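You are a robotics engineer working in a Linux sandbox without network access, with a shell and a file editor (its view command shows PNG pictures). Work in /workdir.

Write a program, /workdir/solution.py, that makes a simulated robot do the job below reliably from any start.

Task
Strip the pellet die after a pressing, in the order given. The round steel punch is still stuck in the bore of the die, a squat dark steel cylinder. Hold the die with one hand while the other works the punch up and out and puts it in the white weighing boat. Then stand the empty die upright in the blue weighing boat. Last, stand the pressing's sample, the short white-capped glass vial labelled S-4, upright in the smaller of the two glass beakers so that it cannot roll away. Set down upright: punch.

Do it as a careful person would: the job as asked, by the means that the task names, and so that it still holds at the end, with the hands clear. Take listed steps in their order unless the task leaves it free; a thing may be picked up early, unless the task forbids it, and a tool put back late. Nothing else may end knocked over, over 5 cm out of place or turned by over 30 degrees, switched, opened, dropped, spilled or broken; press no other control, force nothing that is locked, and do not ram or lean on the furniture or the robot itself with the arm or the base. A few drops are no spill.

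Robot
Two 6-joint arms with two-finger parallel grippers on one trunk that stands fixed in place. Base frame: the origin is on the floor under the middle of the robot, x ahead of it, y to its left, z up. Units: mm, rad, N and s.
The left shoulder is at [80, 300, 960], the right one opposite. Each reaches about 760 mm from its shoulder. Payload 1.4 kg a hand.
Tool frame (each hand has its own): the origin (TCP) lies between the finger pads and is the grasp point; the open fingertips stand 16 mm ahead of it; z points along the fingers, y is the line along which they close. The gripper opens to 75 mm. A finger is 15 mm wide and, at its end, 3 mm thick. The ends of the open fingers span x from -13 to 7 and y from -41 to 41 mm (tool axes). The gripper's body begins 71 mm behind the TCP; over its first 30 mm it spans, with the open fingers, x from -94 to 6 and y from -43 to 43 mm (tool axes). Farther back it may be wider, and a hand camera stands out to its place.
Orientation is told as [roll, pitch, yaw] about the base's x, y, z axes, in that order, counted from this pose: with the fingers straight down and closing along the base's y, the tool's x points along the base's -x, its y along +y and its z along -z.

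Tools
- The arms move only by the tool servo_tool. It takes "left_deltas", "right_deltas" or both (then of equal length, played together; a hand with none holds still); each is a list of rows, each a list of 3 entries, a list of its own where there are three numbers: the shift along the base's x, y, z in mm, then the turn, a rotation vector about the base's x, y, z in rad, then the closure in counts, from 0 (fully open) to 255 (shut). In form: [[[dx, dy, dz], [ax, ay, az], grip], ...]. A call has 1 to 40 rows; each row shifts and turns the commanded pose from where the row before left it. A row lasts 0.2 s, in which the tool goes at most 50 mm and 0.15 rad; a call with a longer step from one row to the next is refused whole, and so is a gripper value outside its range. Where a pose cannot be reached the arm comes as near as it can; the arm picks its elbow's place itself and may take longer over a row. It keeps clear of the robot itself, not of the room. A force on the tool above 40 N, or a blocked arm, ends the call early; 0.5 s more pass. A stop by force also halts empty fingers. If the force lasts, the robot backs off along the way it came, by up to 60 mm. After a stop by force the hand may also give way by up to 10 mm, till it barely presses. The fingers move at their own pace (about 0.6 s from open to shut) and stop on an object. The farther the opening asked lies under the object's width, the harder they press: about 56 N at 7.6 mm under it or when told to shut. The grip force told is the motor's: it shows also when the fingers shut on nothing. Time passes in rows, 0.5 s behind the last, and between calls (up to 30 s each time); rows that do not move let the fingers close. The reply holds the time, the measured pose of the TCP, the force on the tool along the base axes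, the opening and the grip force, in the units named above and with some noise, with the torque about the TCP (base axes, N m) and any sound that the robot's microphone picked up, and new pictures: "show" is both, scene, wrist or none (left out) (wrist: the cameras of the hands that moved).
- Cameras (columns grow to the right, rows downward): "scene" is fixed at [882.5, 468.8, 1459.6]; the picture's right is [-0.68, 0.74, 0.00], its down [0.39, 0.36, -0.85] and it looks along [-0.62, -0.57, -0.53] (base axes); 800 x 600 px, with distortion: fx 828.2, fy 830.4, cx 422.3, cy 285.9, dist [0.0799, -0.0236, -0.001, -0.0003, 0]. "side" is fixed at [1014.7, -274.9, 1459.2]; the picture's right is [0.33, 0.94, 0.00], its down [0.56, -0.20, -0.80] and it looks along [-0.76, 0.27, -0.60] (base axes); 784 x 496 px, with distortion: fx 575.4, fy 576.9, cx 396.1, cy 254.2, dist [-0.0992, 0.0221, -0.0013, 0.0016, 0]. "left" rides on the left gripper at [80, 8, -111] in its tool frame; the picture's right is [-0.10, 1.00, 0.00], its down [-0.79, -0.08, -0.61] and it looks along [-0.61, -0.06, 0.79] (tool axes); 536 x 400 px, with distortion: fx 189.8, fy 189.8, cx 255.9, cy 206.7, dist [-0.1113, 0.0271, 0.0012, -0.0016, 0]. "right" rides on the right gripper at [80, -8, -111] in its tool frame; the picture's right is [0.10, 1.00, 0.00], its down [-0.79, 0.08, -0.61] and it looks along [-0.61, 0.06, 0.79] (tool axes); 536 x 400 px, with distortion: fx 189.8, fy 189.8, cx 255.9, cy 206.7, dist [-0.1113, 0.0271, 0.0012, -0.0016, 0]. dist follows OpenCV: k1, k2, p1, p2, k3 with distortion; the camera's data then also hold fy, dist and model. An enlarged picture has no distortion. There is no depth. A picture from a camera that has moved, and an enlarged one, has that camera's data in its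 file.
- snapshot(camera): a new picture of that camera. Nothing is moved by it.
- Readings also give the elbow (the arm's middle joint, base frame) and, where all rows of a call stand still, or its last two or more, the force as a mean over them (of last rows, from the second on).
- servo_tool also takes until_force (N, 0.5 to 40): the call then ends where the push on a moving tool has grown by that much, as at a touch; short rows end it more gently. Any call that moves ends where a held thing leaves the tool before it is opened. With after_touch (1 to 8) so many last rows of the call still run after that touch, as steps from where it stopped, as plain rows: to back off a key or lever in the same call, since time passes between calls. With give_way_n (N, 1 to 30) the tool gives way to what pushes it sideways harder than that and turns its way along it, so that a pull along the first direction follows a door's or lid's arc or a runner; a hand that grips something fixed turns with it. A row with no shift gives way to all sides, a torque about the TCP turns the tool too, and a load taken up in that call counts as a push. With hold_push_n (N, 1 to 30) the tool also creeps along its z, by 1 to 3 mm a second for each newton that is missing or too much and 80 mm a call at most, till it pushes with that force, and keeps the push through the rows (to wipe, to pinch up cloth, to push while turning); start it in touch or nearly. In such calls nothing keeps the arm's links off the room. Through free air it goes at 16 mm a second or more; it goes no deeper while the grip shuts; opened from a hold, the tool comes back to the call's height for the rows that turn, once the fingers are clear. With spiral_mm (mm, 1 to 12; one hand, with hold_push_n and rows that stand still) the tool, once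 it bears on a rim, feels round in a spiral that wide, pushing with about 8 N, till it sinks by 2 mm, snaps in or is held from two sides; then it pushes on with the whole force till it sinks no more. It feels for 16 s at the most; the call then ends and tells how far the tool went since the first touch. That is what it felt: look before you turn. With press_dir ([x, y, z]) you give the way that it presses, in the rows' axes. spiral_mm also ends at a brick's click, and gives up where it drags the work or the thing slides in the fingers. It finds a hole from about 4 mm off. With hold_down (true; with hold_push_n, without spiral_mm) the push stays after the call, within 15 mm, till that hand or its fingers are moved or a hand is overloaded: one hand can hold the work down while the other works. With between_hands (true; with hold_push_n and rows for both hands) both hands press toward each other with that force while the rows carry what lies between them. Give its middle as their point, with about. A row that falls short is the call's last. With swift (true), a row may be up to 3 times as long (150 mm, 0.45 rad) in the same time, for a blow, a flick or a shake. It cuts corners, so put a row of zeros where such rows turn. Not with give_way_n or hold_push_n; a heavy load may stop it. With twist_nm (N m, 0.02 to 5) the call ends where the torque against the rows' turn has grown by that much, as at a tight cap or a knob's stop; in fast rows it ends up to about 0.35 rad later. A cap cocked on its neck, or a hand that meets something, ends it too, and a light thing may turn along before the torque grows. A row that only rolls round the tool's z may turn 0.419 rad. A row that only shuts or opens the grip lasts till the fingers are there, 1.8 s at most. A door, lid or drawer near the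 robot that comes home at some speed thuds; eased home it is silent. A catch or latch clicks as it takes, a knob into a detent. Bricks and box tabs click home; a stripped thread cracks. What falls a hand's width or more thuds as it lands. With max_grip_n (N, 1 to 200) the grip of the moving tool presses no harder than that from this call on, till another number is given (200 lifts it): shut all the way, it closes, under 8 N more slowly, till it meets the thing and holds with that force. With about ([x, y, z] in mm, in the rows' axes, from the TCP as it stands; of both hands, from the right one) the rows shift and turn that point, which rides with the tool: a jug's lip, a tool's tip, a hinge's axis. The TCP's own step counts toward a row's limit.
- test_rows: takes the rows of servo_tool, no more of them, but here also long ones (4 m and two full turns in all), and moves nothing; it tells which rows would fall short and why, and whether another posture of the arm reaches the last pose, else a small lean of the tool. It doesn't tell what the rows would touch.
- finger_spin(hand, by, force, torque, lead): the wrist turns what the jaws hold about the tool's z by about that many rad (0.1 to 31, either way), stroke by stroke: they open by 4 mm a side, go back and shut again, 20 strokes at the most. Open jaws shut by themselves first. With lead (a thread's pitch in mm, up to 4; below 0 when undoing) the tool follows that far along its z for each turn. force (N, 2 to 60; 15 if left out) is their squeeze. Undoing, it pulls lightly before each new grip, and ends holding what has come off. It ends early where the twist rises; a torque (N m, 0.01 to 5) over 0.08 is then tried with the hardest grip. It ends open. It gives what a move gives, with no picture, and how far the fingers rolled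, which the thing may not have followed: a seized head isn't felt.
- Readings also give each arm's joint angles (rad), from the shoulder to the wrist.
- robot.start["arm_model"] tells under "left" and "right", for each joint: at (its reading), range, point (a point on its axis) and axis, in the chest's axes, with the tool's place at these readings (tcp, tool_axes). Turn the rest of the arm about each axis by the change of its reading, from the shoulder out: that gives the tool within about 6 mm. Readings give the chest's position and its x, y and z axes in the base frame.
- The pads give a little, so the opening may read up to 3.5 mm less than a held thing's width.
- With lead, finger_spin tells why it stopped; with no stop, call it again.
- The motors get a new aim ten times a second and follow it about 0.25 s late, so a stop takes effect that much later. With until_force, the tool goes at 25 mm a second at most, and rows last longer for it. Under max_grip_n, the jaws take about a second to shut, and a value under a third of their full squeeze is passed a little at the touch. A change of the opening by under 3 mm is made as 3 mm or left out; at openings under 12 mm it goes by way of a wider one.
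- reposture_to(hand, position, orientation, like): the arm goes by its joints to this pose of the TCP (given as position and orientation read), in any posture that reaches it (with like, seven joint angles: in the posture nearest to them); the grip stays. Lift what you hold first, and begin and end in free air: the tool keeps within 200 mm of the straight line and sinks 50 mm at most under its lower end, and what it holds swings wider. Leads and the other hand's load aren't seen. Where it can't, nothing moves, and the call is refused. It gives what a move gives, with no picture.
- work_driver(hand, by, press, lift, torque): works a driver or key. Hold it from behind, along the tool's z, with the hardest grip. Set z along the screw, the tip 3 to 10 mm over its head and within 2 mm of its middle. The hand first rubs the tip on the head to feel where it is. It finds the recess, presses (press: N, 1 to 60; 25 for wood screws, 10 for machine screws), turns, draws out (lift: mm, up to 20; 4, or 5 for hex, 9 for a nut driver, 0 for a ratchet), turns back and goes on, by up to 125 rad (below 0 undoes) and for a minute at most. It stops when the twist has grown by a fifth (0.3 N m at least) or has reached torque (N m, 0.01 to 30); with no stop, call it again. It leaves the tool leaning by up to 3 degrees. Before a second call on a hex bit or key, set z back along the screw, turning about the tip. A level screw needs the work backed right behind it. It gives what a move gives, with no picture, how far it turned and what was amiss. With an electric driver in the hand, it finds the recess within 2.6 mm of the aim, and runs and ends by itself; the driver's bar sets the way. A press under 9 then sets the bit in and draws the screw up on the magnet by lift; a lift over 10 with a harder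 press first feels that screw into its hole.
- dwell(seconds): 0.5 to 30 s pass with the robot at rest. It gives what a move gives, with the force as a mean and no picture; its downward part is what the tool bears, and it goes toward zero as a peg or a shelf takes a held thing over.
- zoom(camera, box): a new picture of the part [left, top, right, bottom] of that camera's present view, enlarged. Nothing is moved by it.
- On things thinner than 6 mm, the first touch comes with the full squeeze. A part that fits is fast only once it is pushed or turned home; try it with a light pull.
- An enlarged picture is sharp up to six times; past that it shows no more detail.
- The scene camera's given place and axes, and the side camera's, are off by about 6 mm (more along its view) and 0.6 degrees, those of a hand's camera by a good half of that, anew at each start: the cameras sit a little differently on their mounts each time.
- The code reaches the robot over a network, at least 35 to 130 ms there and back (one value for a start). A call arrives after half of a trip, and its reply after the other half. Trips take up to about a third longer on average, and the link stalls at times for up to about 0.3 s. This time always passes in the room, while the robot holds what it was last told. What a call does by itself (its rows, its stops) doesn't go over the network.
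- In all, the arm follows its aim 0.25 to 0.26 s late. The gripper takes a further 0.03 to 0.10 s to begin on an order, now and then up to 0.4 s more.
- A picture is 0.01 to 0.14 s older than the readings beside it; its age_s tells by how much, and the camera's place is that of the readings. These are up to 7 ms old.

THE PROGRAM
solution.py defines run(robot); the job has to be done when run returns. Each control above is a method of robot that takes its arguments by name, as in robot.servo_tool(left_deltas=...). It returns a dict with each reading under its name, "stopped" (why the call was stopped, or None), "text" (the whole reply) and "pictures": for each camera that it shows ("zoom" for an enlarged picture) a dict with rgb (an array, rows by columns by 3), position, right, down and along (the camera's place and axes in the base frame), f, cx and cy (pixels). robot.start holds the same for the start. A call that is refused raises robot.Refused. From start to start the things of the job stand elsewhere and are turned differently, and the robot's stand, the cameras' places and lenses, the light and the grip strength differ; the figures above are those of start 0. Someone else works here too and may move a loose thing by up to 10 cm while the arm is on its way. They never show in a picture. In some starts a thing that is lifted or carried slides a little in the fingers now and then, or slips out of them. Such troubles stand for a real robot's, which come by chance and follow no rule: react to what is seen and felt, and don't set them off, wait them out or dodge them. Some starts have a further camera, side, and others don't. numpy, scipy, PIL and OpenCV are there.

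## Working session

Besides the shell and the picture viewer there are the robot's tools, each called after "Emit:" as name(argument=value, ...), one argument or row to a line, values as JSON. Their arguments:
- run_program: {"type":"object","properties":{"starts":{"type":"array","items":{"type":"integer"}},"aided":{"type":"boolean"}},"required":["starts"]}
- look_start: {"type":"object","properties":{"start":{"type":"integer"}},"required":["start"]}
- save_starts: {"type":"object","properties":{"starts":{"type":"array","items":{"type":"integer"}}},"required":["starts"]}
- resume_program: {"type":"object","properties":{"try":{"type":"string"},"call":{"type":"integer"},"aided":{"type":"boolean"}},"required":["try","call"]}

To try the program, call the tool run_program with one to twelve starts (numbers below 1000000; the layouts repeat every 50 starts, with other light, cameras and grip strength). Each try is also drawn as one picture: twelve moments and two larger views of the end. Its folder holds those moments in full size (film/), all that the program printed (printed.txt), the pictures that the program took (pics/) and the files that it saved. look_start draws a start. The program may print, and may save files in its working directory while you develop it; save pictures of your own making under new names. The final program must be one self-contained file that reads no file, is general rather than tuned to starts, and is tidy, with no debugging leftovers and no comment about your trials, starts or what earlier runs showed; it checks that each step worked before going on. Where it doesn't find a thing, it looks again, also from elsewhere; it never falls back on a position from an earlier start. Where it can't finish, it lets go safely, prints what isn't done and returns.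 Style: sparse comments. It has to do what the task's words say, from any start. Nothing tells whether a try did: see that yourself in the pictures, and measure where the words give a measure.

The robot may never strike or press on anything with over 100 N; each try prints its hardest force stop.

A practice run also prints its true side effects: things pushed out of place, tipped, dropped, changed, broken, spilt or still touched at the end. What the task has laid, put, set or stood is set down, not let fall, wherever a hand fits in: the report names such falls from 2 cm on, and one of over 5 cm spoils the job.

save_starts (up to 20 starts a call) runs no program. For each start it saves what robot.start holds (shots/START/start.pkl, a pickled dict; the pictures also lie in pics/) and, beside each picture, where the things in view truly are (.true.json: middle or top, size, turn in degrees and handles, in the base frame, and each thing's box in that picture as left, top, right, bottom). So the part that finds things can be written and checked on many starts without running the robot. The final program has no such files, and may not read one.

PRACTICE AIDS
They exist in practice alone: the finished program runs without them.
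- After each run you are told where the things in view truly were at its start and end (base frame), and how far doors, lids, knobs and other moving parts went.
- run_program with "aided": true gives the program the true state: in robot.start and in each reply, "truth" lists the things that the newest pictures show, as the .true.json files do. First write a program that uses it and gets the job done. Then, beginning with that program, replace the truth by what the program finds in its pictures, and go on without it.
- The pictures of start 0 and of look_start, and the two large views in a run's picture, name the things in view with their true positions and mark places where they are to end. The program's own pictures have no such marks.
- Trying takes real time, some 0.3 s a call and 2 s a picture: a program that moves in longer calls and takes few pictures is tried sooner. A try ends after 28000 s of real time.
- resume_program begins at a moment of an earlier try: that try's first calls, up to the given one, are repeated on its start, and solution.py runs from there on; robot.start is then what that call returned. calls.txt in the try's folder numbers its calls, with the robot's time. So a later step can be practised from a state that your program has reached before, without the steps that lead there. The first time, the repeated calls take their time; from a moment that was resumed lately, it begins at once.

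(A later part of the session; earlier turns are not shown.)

View /workdir/runs/013_start0/film.png

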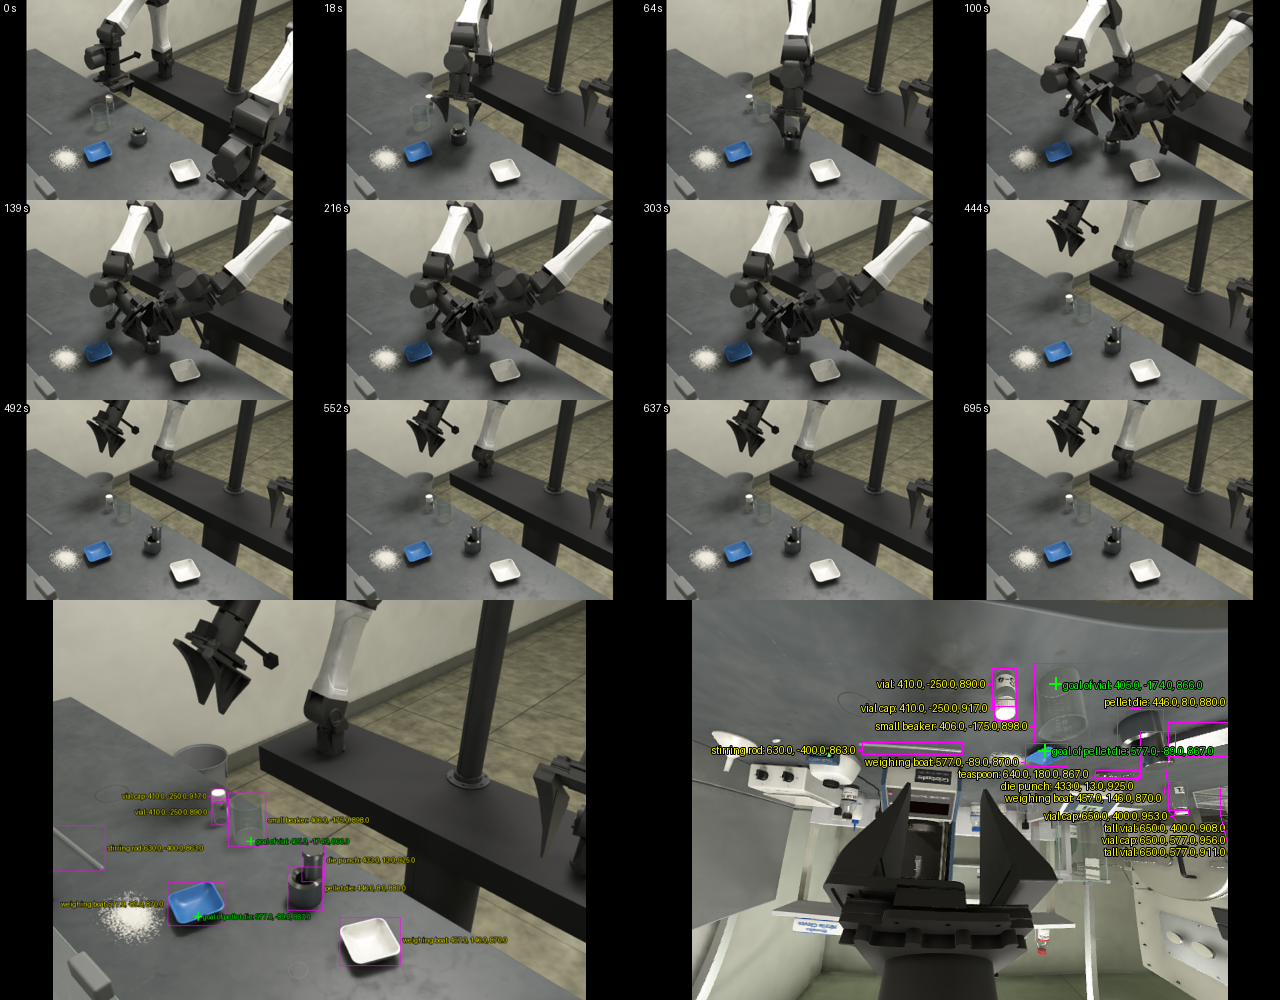

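```bash
cd /workdir; awk '$1+0>=108 && $1+0<=420' runs/013_start0/log.txt | grep -vE 'locate|look\[.*(scene|side) (BOAT|BEAKER|VIAL)|> park|approach|take_stock' | sed 's/  */ /g; s/tilt//g' | cut -c1-130 | awk '/at left.*right/{n++; if(n%40>14 && n%6) next} {print}' | head -120
```

```text
108.3 #111 at right [440.7 -14.2 901.3]  58.9 load 0.0
108.3 #111 grip right 0 200 = None width 51.5
108.3 #111 > pull left 42.00
109.5 #112 at left [433.8 5.1 926.9]  63.4 load 3.0 right [440.9 -14.7 900.2]  58.6 load -4.0
110.6 #113 at left [434.2 5.7 930.7]  63.1 load 2.3 right [440.9 -14.7 900.2]  58.6 load -4.0
111.8 #114 at left [434.1 6.1 933.7]  63.0 load 1.9 right [440.9 -14.7 900.2]  58.6 load -4.0
113.0 #115 at left [433.8 5.8 934.8]  62.8 load 1.5 right [441.1 -14.7 900.1]  58.7 load -4.0
114.1 #116 at left [433.8 6.1 935.1]  62.6 load 1.1 right [440.8 -14.6 900.2]  58.7 load -4.0
115.3 #117 at left [434.4 6.7 935.7]  62.7 load 1.0 right [440.8 -14.5 900.1]  58.7 load -4.0
116.5 #118 at left [433.8 6.1 935.8]  62.6 load 0.8 right [440.7 -14.5 899.9]  58.7 load -4.0
117.7 #119 at left [433.8 6.2 935.8]  62.6 load 0.6 right [440.7 -14.5 899.9]  58.7 load -4.0
118.9 #120 at left [433.7 6.4 935.8]  62.5 load 0.4 right [440.7 -14.5 899.9]  58.7 load -4.0
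120.0 #121 at left [433.6 6.2 935.8]  62.4 load 0.3 right [440.7 -14.5 899.9]  58.7 load -4.0
121.2 #122 at left [433.7 6.4 936. ]  62.4 load 0.3 right [440.7 -14.5 899.9]  58.7 load -4.0
122.4 #123 at left [433.4 6. 935.9]  62.4 load 0.3 right [440.7 -14.5 899.9]  58.7 load -4.0
123.6 #124 at left [433.4 6.1 935.9]  62.4 load 0.2 right [440.7 -14.5 899.9]  58.7 load -4.0
124.8 #125 at left [433.8 6.6 935.9]  62.4 load 0.2 right [440.7 -14.5 899.9]  58.7 load -4.0
129.5 #129 at left [434.6 7.5 935.9]  62.4 load 0.5 right [440.7 -14.4 899.9]  58.7 load -4.0
136.5 #135 at left [433.8 6.5 936.9]  62.4 load 1.4 right [440.7 -14.4 899.9]  58.7 load -4.0
143.6 #141 at left [433.9 6.7 940.4]  62.6 load 1.4 right [440.7 -14.3 899.9]  58.7 load -4.0
150.7 #147 at left [434.2 7.6 939.8]  62.4 load 0.4 right [440.7 -14.3 899.9]  58.7 load -4.0
155.5 #151 at left [433.8 7.1 939.8]  62.4 load 0.4 right [440.2 -13.7 900.3]  58.7 load -4.0
155.5 #151 ! pull the punch won't come out
155.5 #151 ! strip the punch won't come out
155.5 #151 ! advance the punch won't come out
156.2 #152 > let_go left 22
157.2 #153 at left [435.8 8.1 940.6]  62.4 load 0.0
157.2 #153 grip left 54.80 = None width 54.7
163.2 #156 > let_go right 22
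164.1 #157 at right [440.4 -13.6 901.4]  59.0 load 0.0
164.1 #157 grip right 73.50 = None width 73.4
170.1 #163 look[39] scene DIE 0.62 [439.4 -1.4 860.4] d [0.4 0.7 0.4]  0.8 | true [446. 7. 880.]  0
170.1 #164 look[40] side DIE 0.60 [439.2 9.3 855.3] d [ 0.2 11.4 -4.7]  0.3 | true [446. 7. 880.]  0
170.1 #165 study[41] scene die [439.6 -1.1 860.7] axis [-0.01, 0.01, 1.0] 0.61 | true [446. 7. 880.]  0
170.1 #166 study[42] side die [466.7 -2.9 884. ] axis [-0.91, 0.4, 0.05] 0.46 | true [446. 7. 880.]  0
170.1 #168 look[44] scene DIE 0.61 [439.3 -1.4 860.3] d [0.4 0.1 0.3]  0.6 | true [446. 7. 880.]  0
170.1 #169 look[45] side DIE 0.60 [439.2 9.2 855.4] d [ 0.4 10.7 -4.6]  0.3 | true [446. 7. 880.]  0
170.1 #169 look_for_punch_in_die = None LOADED0
170.1 #169 > advance punch white boat
170.1 #169 > strip
181.7 #171 look[46] right LOADED0 0.63 [439. -1.9 859.4] d [ 0.2 -0.4 -0.6]  0.3 | true [446. 7. 880.]  0
183.6 #173 look[47] right LOADED0 0.65 [438.5 -2. 860.3] d [-0.3 -0.5 0.3]  0.3 | true [446. 7. 880.]  0
187.0 #175 look[48] left LOADED0 0.59 [438.5 -2.6 859.6] d [-0.3 -1.1 -0.4]  0.2 | true [446. 7. 880.]  0
188.7 #177 look[49] left LOADED0 0.54 [438.1 -1.4 859.8] d [-0.7 0.1 -0.2]  0.3 | true [446. 7. 880.]  0
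189.9 #179 look[50] left LOADED0 0.54 [438.7 -1.7 860.2] d [-0.2 -0.2 0.2]  0.1 | true [446. 7. 880.]  0
191.3 #180 arrived [-0. -0.2 -0.8] shift [-5.7 -5.7 -0. ] err [-0.4 0.2 0.1 -0.5 -0.2 2.5]
192.6 #181 at left [434.5 6.5 919.9]  62.8 load 0.0
192.6 #181 grip left 0 200 = None width 32.8
193.8 #183 look[51] right LOADED0 0.60 [438.3 -0.9 860.1] d [-0.5 0.6 0.1]  0.3 | true [446. 7. 880.]  0
196.8 #186 arrived [-0.4 0.6 -0.2] shift [-10.6 -6.2 -0. ] err [ 0.1 -0.1 0.1 -0.5 -1.8 0.1]
198.3 #187 at right [440.9 -12.6 898.7]  58.9 load 0.0
198.3 #187 grip right 0 200 = None width 51.5
198.3 #187 > pull left 42.00
199.5 #188 at left [434.8 6.1 925. ]  62.9 load 3.0 right [440.7 -13.1 897.7]  58.8 load -4.0
200.7 #189 at left [434.8 6.1 929.8]  62.8 load 2.7 right [440.7 -13.1 897.7]  58.8 load -4.0
201.9 #190 at left [434.6 6.3 934.3]  62.8 load 2.6 right [440.7 -13.1 897.6]  58.8 load -4.0
203.1 #191 at left [434.9 6.4 936.1]  62.7 load 2.3 right [440.7 -13.1 897.7]  58.8 load -4.0
204.2 #192 at left [435. 6.2 936.9]  62.4 load 1.9 right [440.7 -13. 897.8]  58.7 load -4.0
205.4 #193 at left [434.9 6.3 938.5]  62.5 load 1.8 right [440.7 -13.1 897.8]  58.8 load -4.0
206.6 #194 at left [434.8 6.2 938.7]  62.5 load 1.7 right [440.7 -13.1 897.8]  58.8 load -4.0
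207.8 #195 at left [435. 6.5 938.4]  62.3 load 1.4 right [440.7 -13.1 897.8]  58.8 load -4.0
209.0 #196 at left [434.8 6.4 939. ]  62.3 load 1.2 right [440.6 -13. 897.8]  58.8 load -4.0
210.1 #197 at left [435.1 6.5 939.2]  62.3 load 1.2 right [440.8 -12.9 898. ]  58.8 load -4.0
211.3 #198 at left [434.6 5.9 939.3]  62.3 load 1.2 right [440.7 -13.1 897.8]  58.8 load -4.0
212.6 #199 at left [435.1 6.8 939.5]  62.3 load 1.2 right [440.7 -13.1 897.8]  58.8 load -4.0
213.8 #200 at left [435.4 7.3 939.4]  62.3 load 1.1 right [440.7 -13.1 897.8]  58.8 load -4.0
214.9 #201 at left [435.1 6.7 939.6]  62.2 load 1.0 right [440.7 -13.1 897.8]  58.8 load -4.0
222.0 #207 at left [435.5 7.3 943. ]  62.4 load 1.7 right [440.7 -13. 897.8]  58.8 load -4.0
229.1 #213 at left [435.3 7.4 943.4]  62.3 load 1.0 right [440.7 -13. 897.8]  58.8 load -4.0
236.2 #219 at left [434.6 6.6 944.2]  62.2 load 1.0 right [440.7 -13. 897.8]  58.8 load -4.0
243.2 #225 at left [435.3 7.3 945.5]  62.2 load 1.6 right [440.6 -12.9 897.8]  58.8 load -4.0
245.6 #227 at left [435.1 6.9 946. ]  62.2 load 1.9 right [440.6 -12.9 897.8]  58.8 load -4.0
245.6 #227 ! pull the punch won't come out
245.6 #227 ! strip the punch won't come out
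245.6 #227 ! advance the punch won't come out
246.4 #228 > let_go left 22
247.3 #229 at left [436.6 8. 950.2]  62.8 load 0.0
247.3 #229 grip left 54.80 = None width 54.7
253.1 #232 > let_go right 22
254.1 #233 at right [440.4 -12.7 897.6]  59.0 load 0.0
254.1 #233 grip right 73.50 = None width 73.4
260.0 #239 look[55] scene DIE 0.62 [439.5 -1. 860.6] d [0.6 0.6 0.6]  0.7 | true [446. 7. 880.]  0
260.0 #240 look[56] side DIE 0.60 [439.7 9.4 855.7] d [ 0.8 10.9 -4.3]  0.4 | true [446. 7. 880.]  0
260.0 #241 study[57] scene die [435.8 -4.4 870.5] axis [0.16, 0.17, 0.97] 0.37 | true [446. 7. 880.]  0
260.0 #242 study[58] side die [467.4 -3. 885.2] axis [-0.91, 0.4, 0.03] 0.46 | true [446. 7. 880.]  0
260.0 #244 look[60] scene DIE 0.61 [439.4 -1. 860.4] d [0.5 0.2 0.4]  0.6 | true [446. 7. 880.]  0
260.0 #245 look[61] side DIE 0.59 [439.2 9.6 855.4] d [ 0.3 10.8 -4.6]  0.3 | true [446. 7. 880.]  0
260.0 #245 look_for_punch_in_die = None LOADED0
260.0 #245 > advance punch white boat
260.0 #245 > strip
272.3 #247 look[62] right LOADED0 0.63 [439.3 -1.7 860.4] d [ 0.5 -0.4 0.4]  0.3 | true [446. 7. 880.]  0
274.2 #249 look[63] right LOADED0 0.66 [438.1 -1.9 858.2] d [-0.7 -0.7 -1.8]  0.3 | true [446. 7. 880.]  0
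277.7 #251 look[64] left LOADED0 0.57 [439.7 -0.8 860.1] d [0.9 0.4 0.1]  0.1 | true [446. 7. 880.]  0
279.3 #253 look[65] left LOADED0 0.55 [438.1 -1.6 860. ] d [-0.7 -0.4 -0. ]  0.1 | true [446. 7. 880.]  0
281.6 #256 look[66] left LOADED0 0.54 [439. -1.6 860.4] d [ 0.1 -0.3 0.4]  0.2 | true [446. 7. 880.]  0
284.6 #259 arrived [ 0.4 -0.2 -0.3] shift [-5.9 -5.4 -0. ] err [-0.4 0.2 0.1 -0.6 -0.3 2.5]
286.1 #260 at left [434.2 6.3 919.9]  63.1 load 0.0
286.1 #260 grip left 0 200 = None width 32.8
287.3 #262 look[67] right LOADED0 0.60 [439.4 -0.4 861. ] d [0.6 0.8 1. ]  0.7 | true [446. 7. 880.]  0
288.7 #263 arrived [ 0.2 -0.8 0.4] shift [-10.6 -7.1 -0. ] err [ 0.1 0. 0.2 -0.6 -1.4 0.1]
290.2 #264 at right [440.8 -14.1 898.2]  59.0 load 0.0
290.2 #264 grip right 0 200 = None width 51.5
290.2 #264 > pull left 42.00
291.3 #265 at left [434.9 6.2 925.1]  63.2 load 3.0 right [440.8 -14.3 897.4]  58.9 load -4.0
292.5 #266 at left [434.8 6.7 928.5]  63.2 load 2.7 right [440.8 -14.2 897.6]  59.0 load -4.0
293.7 #267 at left [434.8 6.4 931.2]  63.0 load 2.2 right [440.8 -14.2 897.7]  59.0 load -4.0
294.9 #268 at left [434.7 6.4 932.4]  63.0 load 1.8 right [440.8 -14.2 897.7]  59.0 load -4.0
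296.1 #269 at left [435. 6.8 932.5]  62.8 load 1.2 right [440.7 -14.2 897.7]  59.0 load -4.0
297.2 #270 at left [434.7 6.5 932.6]  62.6 load 0.8 right [440.7 -14.2 897.7]  59.0 load -4.0
298.4 #271 at left [434.5 6.4 932.5]  62.6 load 0.6 right [440.7 -14.1 897.7]  59.0 load -4.0
299.6 #272 at left [434.5 6.4 932.5]  62.6 load 0.4 right [440.7 -14.1 897.7]  59.0 load -4.0
300.8 #273 at left [434.4 6.4 932.5]  62.6 load 0.2 right [440.7 -14.1 897.7]  59.0 load -4.0
302.0 #274 at left [434.4 6.4 932.4]  62.6 load 0.1 right [440.7 -14.1 897.7]  59.0 load -4.0
303.1 #275 at left [434.4 6.6 932.3]  62.5 load -0.1 right [440.7 -14.1 897.7]  59.0 load -4.0
304.5 #276 at left [434.5 6.7 932.2]  62.5 load -0.1 right [440.7 -13.8 897.9]  59.0 load -4.0
305.6 #277 at left [434.4 6.7 932.3]  62.5 load -0.2 right [440.6 -14. 897.7]  59.0 load -4.0
306.8 #278 at left [434.3 6.6 932.3]  62.5 load -0.2 right [440.6 -14. 897.8]  59.0 load -4.0
309.2 #280 at left [434.4 6.8 932.3]  62.4 load -0.2 right [440.6 -13.9 897.8]  59.0 load -4.0
316.2 #286 at left [434.7 7.1 932.8]  62.4 load 0.8 right [440.4 -13.8 897.9]  58.8 load -4.0
323.3 #292 at left [434.8 7.1 935. ]  62.3 load 2.0 right [440.8 -14.3 898. ]  59.0 load -4.0
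```

```bash
cd /workdir; ls; ls dev; wc -l dev/main.py; sed -n 1,420p dev/main.py
```

```text
dev
lg
pics
runs
shots
solution.py
start0
__pycache__
a.png
an6.py
b.png
calib.py
calib2.py
common.py
ctl.py
eye.py
kin.py
kin0.py
kin2.py
lib0.py
main.py
main_v1.py
o0.txt
o1.txt
ov.py
rec.py
scan.py
sheet0.png
sheet1.png
sheet2.png
sheet3.png
stub.py
t1.py
t2.py
t3.py
t4.py
t5.py
t6.py
t7.py
t8.py
v1.py
v2.py
vis.py
wrap.py
1194 dev/main.py
"""Strips a pellet die: punch to the white boat, die to the blue boat, sample vial to the small beaker."""
from collections import namedtuple
from functools import cached_property, lru_cache
from itertools import chain

import cv2
import numpy as np
from scipy.spatial.distance import cdist
from scipy.spatial.transform import Rotation

BENCH = 860.0
AREA = np.array([[270.0, -520.0], [770.0, 520.0]])
UP = np.array([0.0, 0.0, 1.0])

Pose = namedtuple("Pose", "pos rot", defaults=[np.eye(3)])
Sighting = namedtuple("Sighting", "pos rot score")
Obstacle = namedtuple("Obstacle", "middle radius top")


class Setback(Exception):
    """A step went wrong and has to be begun again."""


class Impasse(Exception):
    """The job can't go on."""


def turn(vector):
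    return Rotation.from_rotvec(vector).as_matrix()


def turn_of(matrix):
    return Rotation.from_matrix(matrix).as_rotvec()


def unit(v):
    return v / np.maximum(np.linalg.norm(v, axis=-1, keepdims=True), 1e-9)


def apart(a, b):
    return float(np.hypot(a[0] - b[0], a[1] - b[1]))


def tilt(rot):
    return float(np.degrees(np.arccos(np.clip(rot[2, 2], -1, 1))))


def tipped(bearing, angle):
    """The rotation that tips an upright thing by that many degrees toward the bearing."""
    return turn(np.radians(angle) * np.array([-np.sin(bearing), np.cos(bearing), 0]))


def bearing_of(rot):
    return float(np.arctan2(rot[1, 2], rot[0, 2]))


def on_bench(pos, height=0.0):
    return np.array([pos[0], pos[1], BENCH + height])


def around(pos, half):
    return np.clip(pos[:2] + [[-half], [half]], *AREA)


def placed(spheres, pose):
    return np.c_[pose.pos + spheres[:, :3] @ pose.rot.T, spheres[:, 3]]


def hull_of(profile):
    return np.array([(r * np.cos(a), r * np.sin(a), z, 0) for r, z in profile for a in np.arange(16) * np.pi / 8])


# Shapes: outline(eye) gives the visible edges as points and tangents, from the middle of the base.

class Lathe:
    """A thing of revolution; profile and rings are (radius, height) pairs."""
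    yaws = np.zeros(1)

    def __init__(self, profile, rings, opaque_from=0.0):
        self.profile, self.rings, self.opaque_from = np.array(profile, float), rings, opaque_from
        self.radius, self.height = self.profile.max(0)
        self.hull = hull_of(profile)

    def outline(self, eye, pitch=1.5):
        bearing, distance = np.arctan2(eye[1], eye[0]), np.hypot(eye[0], eye[1])
        points, tangents = [], []
        for r, z in self.rings:
            a = bearing + np.linspace(0, 2 * np.pi, int(2 * np.pi * r / pitch), endpoint=False)
            points.append(np.c_[r * np.cos(a), r * np.sin(a), np.full_like(a, z)])
            tangents.append(np.c_[-np.sin(a), np.cos(a), 0 * a])
        for (r0, z0), (r1, z1) in zip(self.profile, self.profile[1:]):
            if z1 - z0 < 3:
                continue
            slope = (r1 - r0) / (z1 - z0)
            grazing = (r0 + slope * (eye[2] - z0)) / max(distance, 1e-6)
            if abs(grazing) > 0.95:
                continue
            z = np.arange(z0 + pitch / 2, z1, pitch * 0.7)
            r = r0 + slope * (z - z0)
            for a in bearing + np.array([1, -1]) * np.arccos(grazing):
                points.append(np.c_[r * np.cos(a), r * np.sin(a), z])
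                tangents.append(np.tile([slope * np.cos(a), slope * np.sin(a), 1], (len(z), 1)))
        points, tangents = np.vstack(points), np.vstack(tangents)
        rays = points[:, None] + np.arange(1.0, 70.0, 1.5)[None, :, None] * unit(eye - points)[:, None]
        wall = np.interp(rays[..., 2], self.profile[:, 1], self.profile[:, 0], left=0, right=0)
        hidden = ((np.hypot(rays[..., 0], rays[..., 1]) < wall - 0.15) & (rays[..., 2] > self.opaque_from)).any(1)
        return points[~hidden], tangents[~hidden]


class Boat:
    """A square weighing boat, known by the two edges of its rim."""
    radius, height = 44.0, 20.0
    hull = hull_of([(22, 0), (radius, height)])
    yaws = np.radians(np.arange(0, 90, 6))

    def outline(self, eye, pitch=1.5):
        points, tangents = [], []
        for half, corner, z in ((35.0, 12.2, 19.6), (32.5, 10.4, 20.2)):
            flat = half - corner
            y, a = np.arange(-flat, flat, pitch), np.arange(0, np.pi / 2, pitch / corner)
            p = np.r_[np.c_[np.full_like(y, half), y], flat + corner * np.c_[np.cos(a), np.sin(a)]]
            t = np.r_[np.tile([0, 1], (len(y), 1)), np.c_[-np.sin(a), np.cos(a)]]
            for k in range(4):
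                quarter = turn(UP * k * np.pi / 2)
                points.append(np.c_[p, np.full(len(p), z)] @ quarter.T)
                tangents.append(np.c_[t, np.zeros(len(t))] @ quarter.T)
        return np.vstack(points), np.vstack(tangents)


class OpenFingers:
    """The wide open fingers as the hand's camera sees them, in the tool frame."""
    yaws = np.zeros(1)
    corners = np.array([(7, 50.8, -27.7), (6.5, 45.1, -13.7), (5.5, 41, 16.3), (5.5, 38.05, 16.3),
                        (-6.5, 38.05, 16.3), (-26.5, 38.05, -9.2)])

    def outline(self, eye, pitch=1.0):
        points, tangents = [], []
        for line in (self.corners, self.corners * [1, -1, 1]):
            for a, b in zip(line, line[1:]):
                steps = np.arange(pitch / 2, np.linalg.norm(b - a), pitch)[:, None]
                points.append(a + steps * unit(b - a))
                tangents.append(np.tile(unit(b - a), (len(steps), 1)))
        return np.vstack(points), np.vstack(tangents)


def loaded_die(rise):
    """The die with the punch drawn that far out of it."""
    head = [(14.2, 43.81), (14.2, 50.8 + rise), (17, 50.81 + rise), (17, 58 + rise), (16, 59 + rise)]
    return Lathe(list(DIE.profile) + head, DIE.rings + [(17, 50.81 + rise), (16.8, 58.4 + rise)])


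DIE = Lathe([(26, 0), (26, 39.7), (20, 43.8)], [(26, 0), (26, 39.7), (20, 43.8), (14.4, 43.8)])
PUNCH = Lathe([(14.2, 0), (14.2, 42.8), (17, 42.81), (17, 50), (16, 51)], [(14.2, 0), (17, 42.81), (16.8, 50.4)])
VIAL = Lathe([(13.5, 1), (13.5, 43), (10, 47), (10, 51), (12.1, 51.01), (12.1, 62), (11, 63)],
             [(13.1, 0.6), (12, 51.01), (11.9, 62.5)], opaque_from=51)
LABELLED_VIAL = Lathe(VIAL.profile, VIAL.rings + [(13.5, 11.8), (13.5, 32)], opaque_from=51)
BEAKER = Lathe([(27.05, 1), (27.05, 72), (28, 75.5)], [(26.4, 1.0), (28, 75.5)], opaque_from=99)
BOAT = Boat()
PUNCH_SEAT = 8.0


# Finding shapes in pictures.

class View:
    """A picture with its camera and its edges."""

    def __init__(self, picture):
        self.rgb = picture["rgb"]
        self.eye = np.array(picture["position"], float)
        self.axes = np.array([picture["right"], picture["down"], picture["along"]], float)
        self.focal = np.array([picture["f"], picture.get("fy", picture["f"])])
        self.centre = np.array([picture["cx"], picture["cy"]]) - 0.5
        self.dist = picture.get("dist")
        self.size = np.array(self.rgb.shape[1::-1])
        self.blurred = {}
        self.hidden = np.zeros(self.rgb.shape[:2], np.uint8)

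    def project(self, points):
        q = (points - self.eye) @ self.axes.T
        xy = q[..., :2] / np.maximum(q[..., 2:], 1.0)
        if self.dist is not None:
            k1, k2, p1, p2, _ = self.dist
            x, y = np.clip(xy[..., 0], -3, 3), np.clip(xy[..., 1], -3, 3)
            r2 = x * x + y * y
            gain = 1 + k1 * np.minimum(r2, 3) + k2 * np.minimum(r2, 3) ** 2
            xy = np.stack([x * gain + 2 * p1 * x * y + p2 * (r2 + 2 * x * x),
                           y * gain + 2 * p2 * x * y + p1 * (r2 + 2 * y * y)], -1)
        return xy * self.focal + self.centre

    def scale(self, point):
        return self.focal[0] / max((point - self.eye) @ self.axes[2], 20.0)

    def masks(self, uv):
        column, row = np.moveaxis(np.clip(uv, 0, self.size - 1).astype(int), -1, 0)
        return self.hidden[row, column] > 0

    def shows(self, uv, margin=3):
        return ((uv >= margin) & (uv < self.size - 1 - margin)).all(-1) & ~self.masks(uv)

    def hide(self, points):
        cv2.fillConvexPoly(self.hidden, cv2.convexHull(self.project(points).astype(np.int32)), 1)

    def box(self, point, radius):
        height = np.clip(radius * self.focal[0] / np.linalg.norm(point - self.eye), self.size[1] / 12, self.size[1] / 2 - 1)
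        half = height * self.size / self.size[1]
        centre = np.clip(self.project(point), half, self.size - half)
        return [int(round(v)) for v in np.r_[centre - half, centre + half]]

    def colours(self, points):
        uv = self.project(points)
        column, row = uv[self.shows(uv)].astype(int).T
        return self.rgb[row, column].astype(float)

    @cached_property
    def gradient(self):
        image = cv2.GaussianBlur(np.log(self.rgb.astype(np.float32) + 40), (0, 0), 0.9)
        return [cv2.Sobel(image, cv2.CV_32F, 1 - k, k, scale=1 / 8) for k in (0, 1)]

    @cached_property
    def noise(self):
        gx, gy = self.gradient
        return float(np.sqrt(np.percentile((gx * gx + gy * gy).sum(2), 35))) + 5e-4

    def field(self, blur):
        """Edge direction as a doubled angle, of length near 1 on any clear edge."""
        if not self.blurred:
            gx, gy = self.gradient
            xx, yy, xy = ((a * b).sum(2) for a, b in ((gx, gx), (gy, gy), (gx, gy)))
            self.blurred[0] = np.dstack([xx - yy, 2 * xy]) * ((1 - self.hidden) / (xx + yy + (3 * self.noise) ** 2))[..., None]
        blur = round(max(0.7, blur), 1)
        if blur not in self.blurred:
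            self.blurred[blur] = cv2.GaussianBlur(self.blurred[0], (0, 0), blur)
        return self.blurred[blur]

    def trace(self, points, tangents):
        uv = self.project(points)
        t = unit(self.project(points + 0.1 * tangents) - uv)
        return uv, np.stack([-t[..., 1], t[..., 0]], -1)

    def nearest_edges(self, uv, normal, width):
        """Offset along each normal of the likeliest edge, and how clear it is."""
        step = max(0.5, width / 6)
        offsets = np.arange(-15, 16) * step
        along = normal[:, ::-1] * [1, -1]
        line = uv[:, None] + offsets[None, :, None] * normal[:, None]
        across = beside = 0
        for shift in (-1.5, 0, 1.5):
            grid = (line + shift * along[:, None]).astype(np.float32)
            gx, gy = (cv2.remap(g, grid, None, cv2.INTER_LINEAR) for g in self.gradient)
            across = across + (gx * normal[:, None, :1] + gy * normal[:, None, 1:]) / 3
            beside = beside + (gx * along[:, None, :1] + gy * along[:, None, 1:]) / 3
        g, b = np.linalg.norm(across, axis=2), np.linalg.norm(beside, axis=2)
        clear = (g * g / (g * g + 10 * b * b + (2.5 * self.noise) ** 2))[:, 1:-1]
        before, here, after = g[:, :-2], g[:, 1:-1], g[:, 2:]
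        peak = (here >= before) & (here > after)
        rank = peak * clear * here ** 0.25 * np.exp(-0.5 * (offsets[1:-1] / width) ** 2)
        pick = np.arange(len(uv)), rank.argmax(1)
        bend = np.minimum(before[pick] - 2 * here[pick] + after[pick], -1e-9)
        fine = np.clip(0.5 * (before[pick] - after[pick]) / bend, -0.5, 0.5)
        return offsets[1:-1][pick[1]] + fine * step, (peak * clear)[pick]


def refine(view, shape, seed, prior, spread, start=2.5):
    """Fit the outline to the picture's edges; spread holds the prior's six deviations."""
    pos, rot = seed.pos, seed.rot
    px = view.scale(pos)
    stiffness = np.diag(1 / np.square(spread))
    last = max(0.9, 0.35 * px)
    for width in np.r_[np.geomspace(max(start * px, 1.5 * last), last, 7), last, last]:
        local, tangents = shape.outline(rot.T @ (view.eye - pos))
        arm = local @ rot.T
        uv, normal = view.trace(pos + arm, tangents @ rot.T)
        seen = view.shows(uv)
        expected = max(seen.sum(), 0.65 * (~view.masks(uv)).sum(), 0.25 * len(uv))
        if seen.sum() < 20:
            return Sighting(pos, rot, 0.0)
        arm, uv, normal = arm[seen], uv[seen], normal[seen]
        offset, clear = view.nearest_edges(uv, normal, width)
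        slope = np.stack([((view.project(pos + arm + 0.1 * e) - uv) * normal).sum(1) * 10 for e in np.eye(3)], 1)
        jacobian = np.c_[slope, np.cross(arm, slope)]
        lag = np.r_[prior.pos - pos, turn_of(prior.rot @ rot.T)]
        step = np.zeros(6)
        for _ in range(4):
            weight = clear / (1 + ((offset - jacobian @ step) / (0.7 * width)) ** 2) ** 2
            weighted = jacobian.T * weight * 0.3 / width ** 2
            step = np.linalg.solve(weighted @ jacobian + stiffness, weighted @ offset + stiffness @ lag)
        pos, rot = pos + step[:3], turn(step[3:]) @ rot
    fits = clear * np.exp(-0.5 * ((offset - jacobian @ step) / last) ** 2)
    return Sighting(pos, rot, fits.sum() / expected)


def sweep(view, shape, places, rots, blur):
    """The outline's match at places that lie close together, and the best of the rotations at each."""
    middle = places.mean(0)
    field = view.field(blur * view.scale(middle))
    spots = view.project(places) - view.project(middle)
    scores = []
    for rot in rots:
        local, tangents = shape.outline(rot.T @ (view.eye - middle), pitch=3.5)
        uv, n = view.trace(middle + local @ rot.T, tangents @ rot.T)
        found = cv2.remap(field, (spots[:, None] + uv).astype(np.float32), None, cv2.INTER_LINEAR)
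        doubled = np.c_[n[:, 0] ** 2 - n[:, 1] ** 2, 2 * n[:, 0] * n[:, 1]]
        scores.append(found.reshape(len(places), -1) @ doubled.ravel().astype(np.float32) / len(uv))
    return np.max(scores, 0), np.argmax(scores, 0)


def likeliest(view, shape, patches, rots, blur, count, spacing):
    scores, best_rot = map(np.concatenate, zip(*(sweep(view, shape, p, rots, blur) for p in patches)))
    places, order, found = np.vstack(patches), np.argsort(-scores)[:6000], []
    while len(order) and len(found) < count:
        k = order[0]
        found.append(Sighting(places[k], rots[best_rot[k]], scores[k]))
        order = order[np.linalg.norm(places[order] - places[k], axis=1) > spacing]
    return found


def search(view, shape, prior, spread, reach, depths=(0,), rots=None):
    """The best fit within reach of the prior, across the line of sight."""
    ray = unit(prior.pos - view.eye)
    side = unit(np.cross(ray, view.axes[1]))
    steps = np.arange(-reach, reach + 0.1, 1.5)
    a, b = (m.reshape(-1, 1) for m in np.meshgrid(steps, steps))
    sheets = [prior.pos + a * side + b * np.cross(ray, side) + depth * ray for depth in depths]
    rots = rots or [prior.rot @ turn(UP * yaw) for yaw in shape.yaws]
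    fits = [refine(view, shape, seed, Pose(prior.pos, seed.rot), spread)
            for seed in likeliest(view, shape, sheets, rots, 0.8, 4, 5)]
    return max(fits, key=lambda s: s.score)


def scan(view, shape, area, angle, count):
    """The likeliest poses of the shape in that area of the bench, if it is tipped by that many degrees."""
    slope = np.sin(np.radians(angle))
    if angle:
        rots = [tipped(bearing, angle) for bearing in np.linspace(0, 2 * np.pi, int(30 * slope), endpoint=False)]
    else:
        rots = [turn(UP * yaw) for yaw in shape.yaws[::2]]
    cell = 2 * int(np.clip(np.linalg.norm(on_bench(area.mean(0)) - view.eye) / 28, 10, 30))
    steps = np.arange(1, cell, 2.0)
    patch = np.stack(np.meshgrid(steps, steps, [BENCH + shape.hull[0, 0] * slope]), -1).reshape(-1, 3)
    patches = [patch + [x, y, 0] for x in np.arange(*area[:, 0], cell) for y in np.arange(*area[:, 1], cell)]
    patches = [p for p in patches if view.shows(view.project(p.mean(0)), -40 * view.scale(p.mean(0)))]
    return likeliest(view, shape, patches, rots, 1.0, count, 25) if patches else []


def best_of(sightings, enough=1.0):
    best = None
    for seen in filter(None, sightings):
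        if best is None or seen.score > best.score:
            best = seen
        if best.score > enough:
            break
    return best


def blueness(view, boat):
    rim = BOAT.outline(None)[0] * [0.985, 0.985, 1]
    red, _, blue = view.colours(boat.pos + rim @ boat.rot.T).T
    return float(np.percentile((blue - red) / (blue + red + 1), 65)) if len(red) else 0.0


# The arms. Joints: swing, shoulder, elbow, wrist pitch, wrist yaw, roll.

UPPER, FORE, LINK, CRANK = 264.0, 252.25, 74.0, 0.2402
WRIST = np.array([-44.0, 0.0, -166.3])
FINGERTIP = np.array([-0.5, 0.0, 16.0])
LOW = np.array([-2.5, -1.536, CRANK + 0.25, -1.536, -1.536, -2.059])
HIGH = np.array([2.5, 2.059, 3.054, 1.536, 1.536, 2.059])
PLAY = np.array([0.004, 0.008, 0.007, 0.007, 0.005, 0.005])
STIFFNESS = np.array([80.0, 80.0, 80.0, 10.0, 10.0, 10.0])
DOWN = np.diag([-1.0, 1.0, -1.0])
OPEN = 75.0
HEADINGS = np.arange(-130, 131, 5)


def attitude(heading, lean):
    """Fingers leaning from the vertical toward the heading, both in degrees, and closing level."""
    return turn(UP * np.radians(heading)) @ turn([0, -np.radians(lean), 0]) @ DOWN


def forward(rot):
    return unit(np.cross(rot[:, 1], UP))


def lean_of(rot):
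    return 180 - tilt(rot)


def shifted(pose, back=0.0, up=0.0, aside=0.0):
    return Pose(pose.pos - back * forward(pose.rot) + up * UP + aside * pose.rot[:, 1], pose.rot)


def distance(a, b, lever):
    return max(np.linalg.norm(b.pos - a.pos), lever * np.linalg.norm(turn_of(b.rot @ a.rot.T)))


def between(a, b, step):
    spin, count = turn_of(b.rot @ a.rot.T), int(distance(a, b, 250) / step) + 1
    return [Pose(a.pos + t * (b.pos - a.pos), turn(t * spin) @ a.rot) for t in np.linspace(0, 1, count + 1)[1:]]


def joints_for(side, pose):
    x, y, h = pose.pos + pose.rot @ WRIST - [60, 300 * side, 960]
    swing = np.arctan2(y, x)
    local = turn(-UP * swing) @ pose.rot
    z = local[:, 2]
    pitch = np.arctan2(z[0], z[2]) % (2 * np.pi)
    r, h = np.hypot(x, y) - 20 - LINK * np.sin(pitch), h - LINK * np.cos(pitch)
    bend = np.arccos(np.clip((r * r + h * h - UPPER ** 2 - FORE ** 2) / (2 * UPPER * FORE), -1, np.cos(LOW[2] - CRANK)))
    shoulder = np.arctan2(r, h) - np.arctan2(FORE * np.sin(bend), UPPER + FORE * np.cos(bend))
    level = np.array([np.cos(pitch), 0, -np.sin(pitch)])
    roll = np.arctan2(np.cross(level, local[:, 0]) @ z, level @ local[:, 0])
    return np.array([swing, shoulder, bend + CRANK, pitch - shoulder - bend - CRANK, np.arcsin(np.clip(z[1], -1, 1)), roll])


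def pose_for(side, q):
    angles = np.array([q[1], q[1] + q[2] - CRANK, q[1] + q[2] + q[3]])
    lengths = np.array([UPPER, FORE, LINK])
    swing = turn(UP * q[0])
    rot = swing @ turn([0, angles[2], 0]) @ turn([-q[4], 0, 0]) @ turn(UP * q[5])
    wrist = swing @ [20 + lengths @ np.sin(angles), 0, lengths @ np.cos(angles)] + [60, 300 * side, 960]
```

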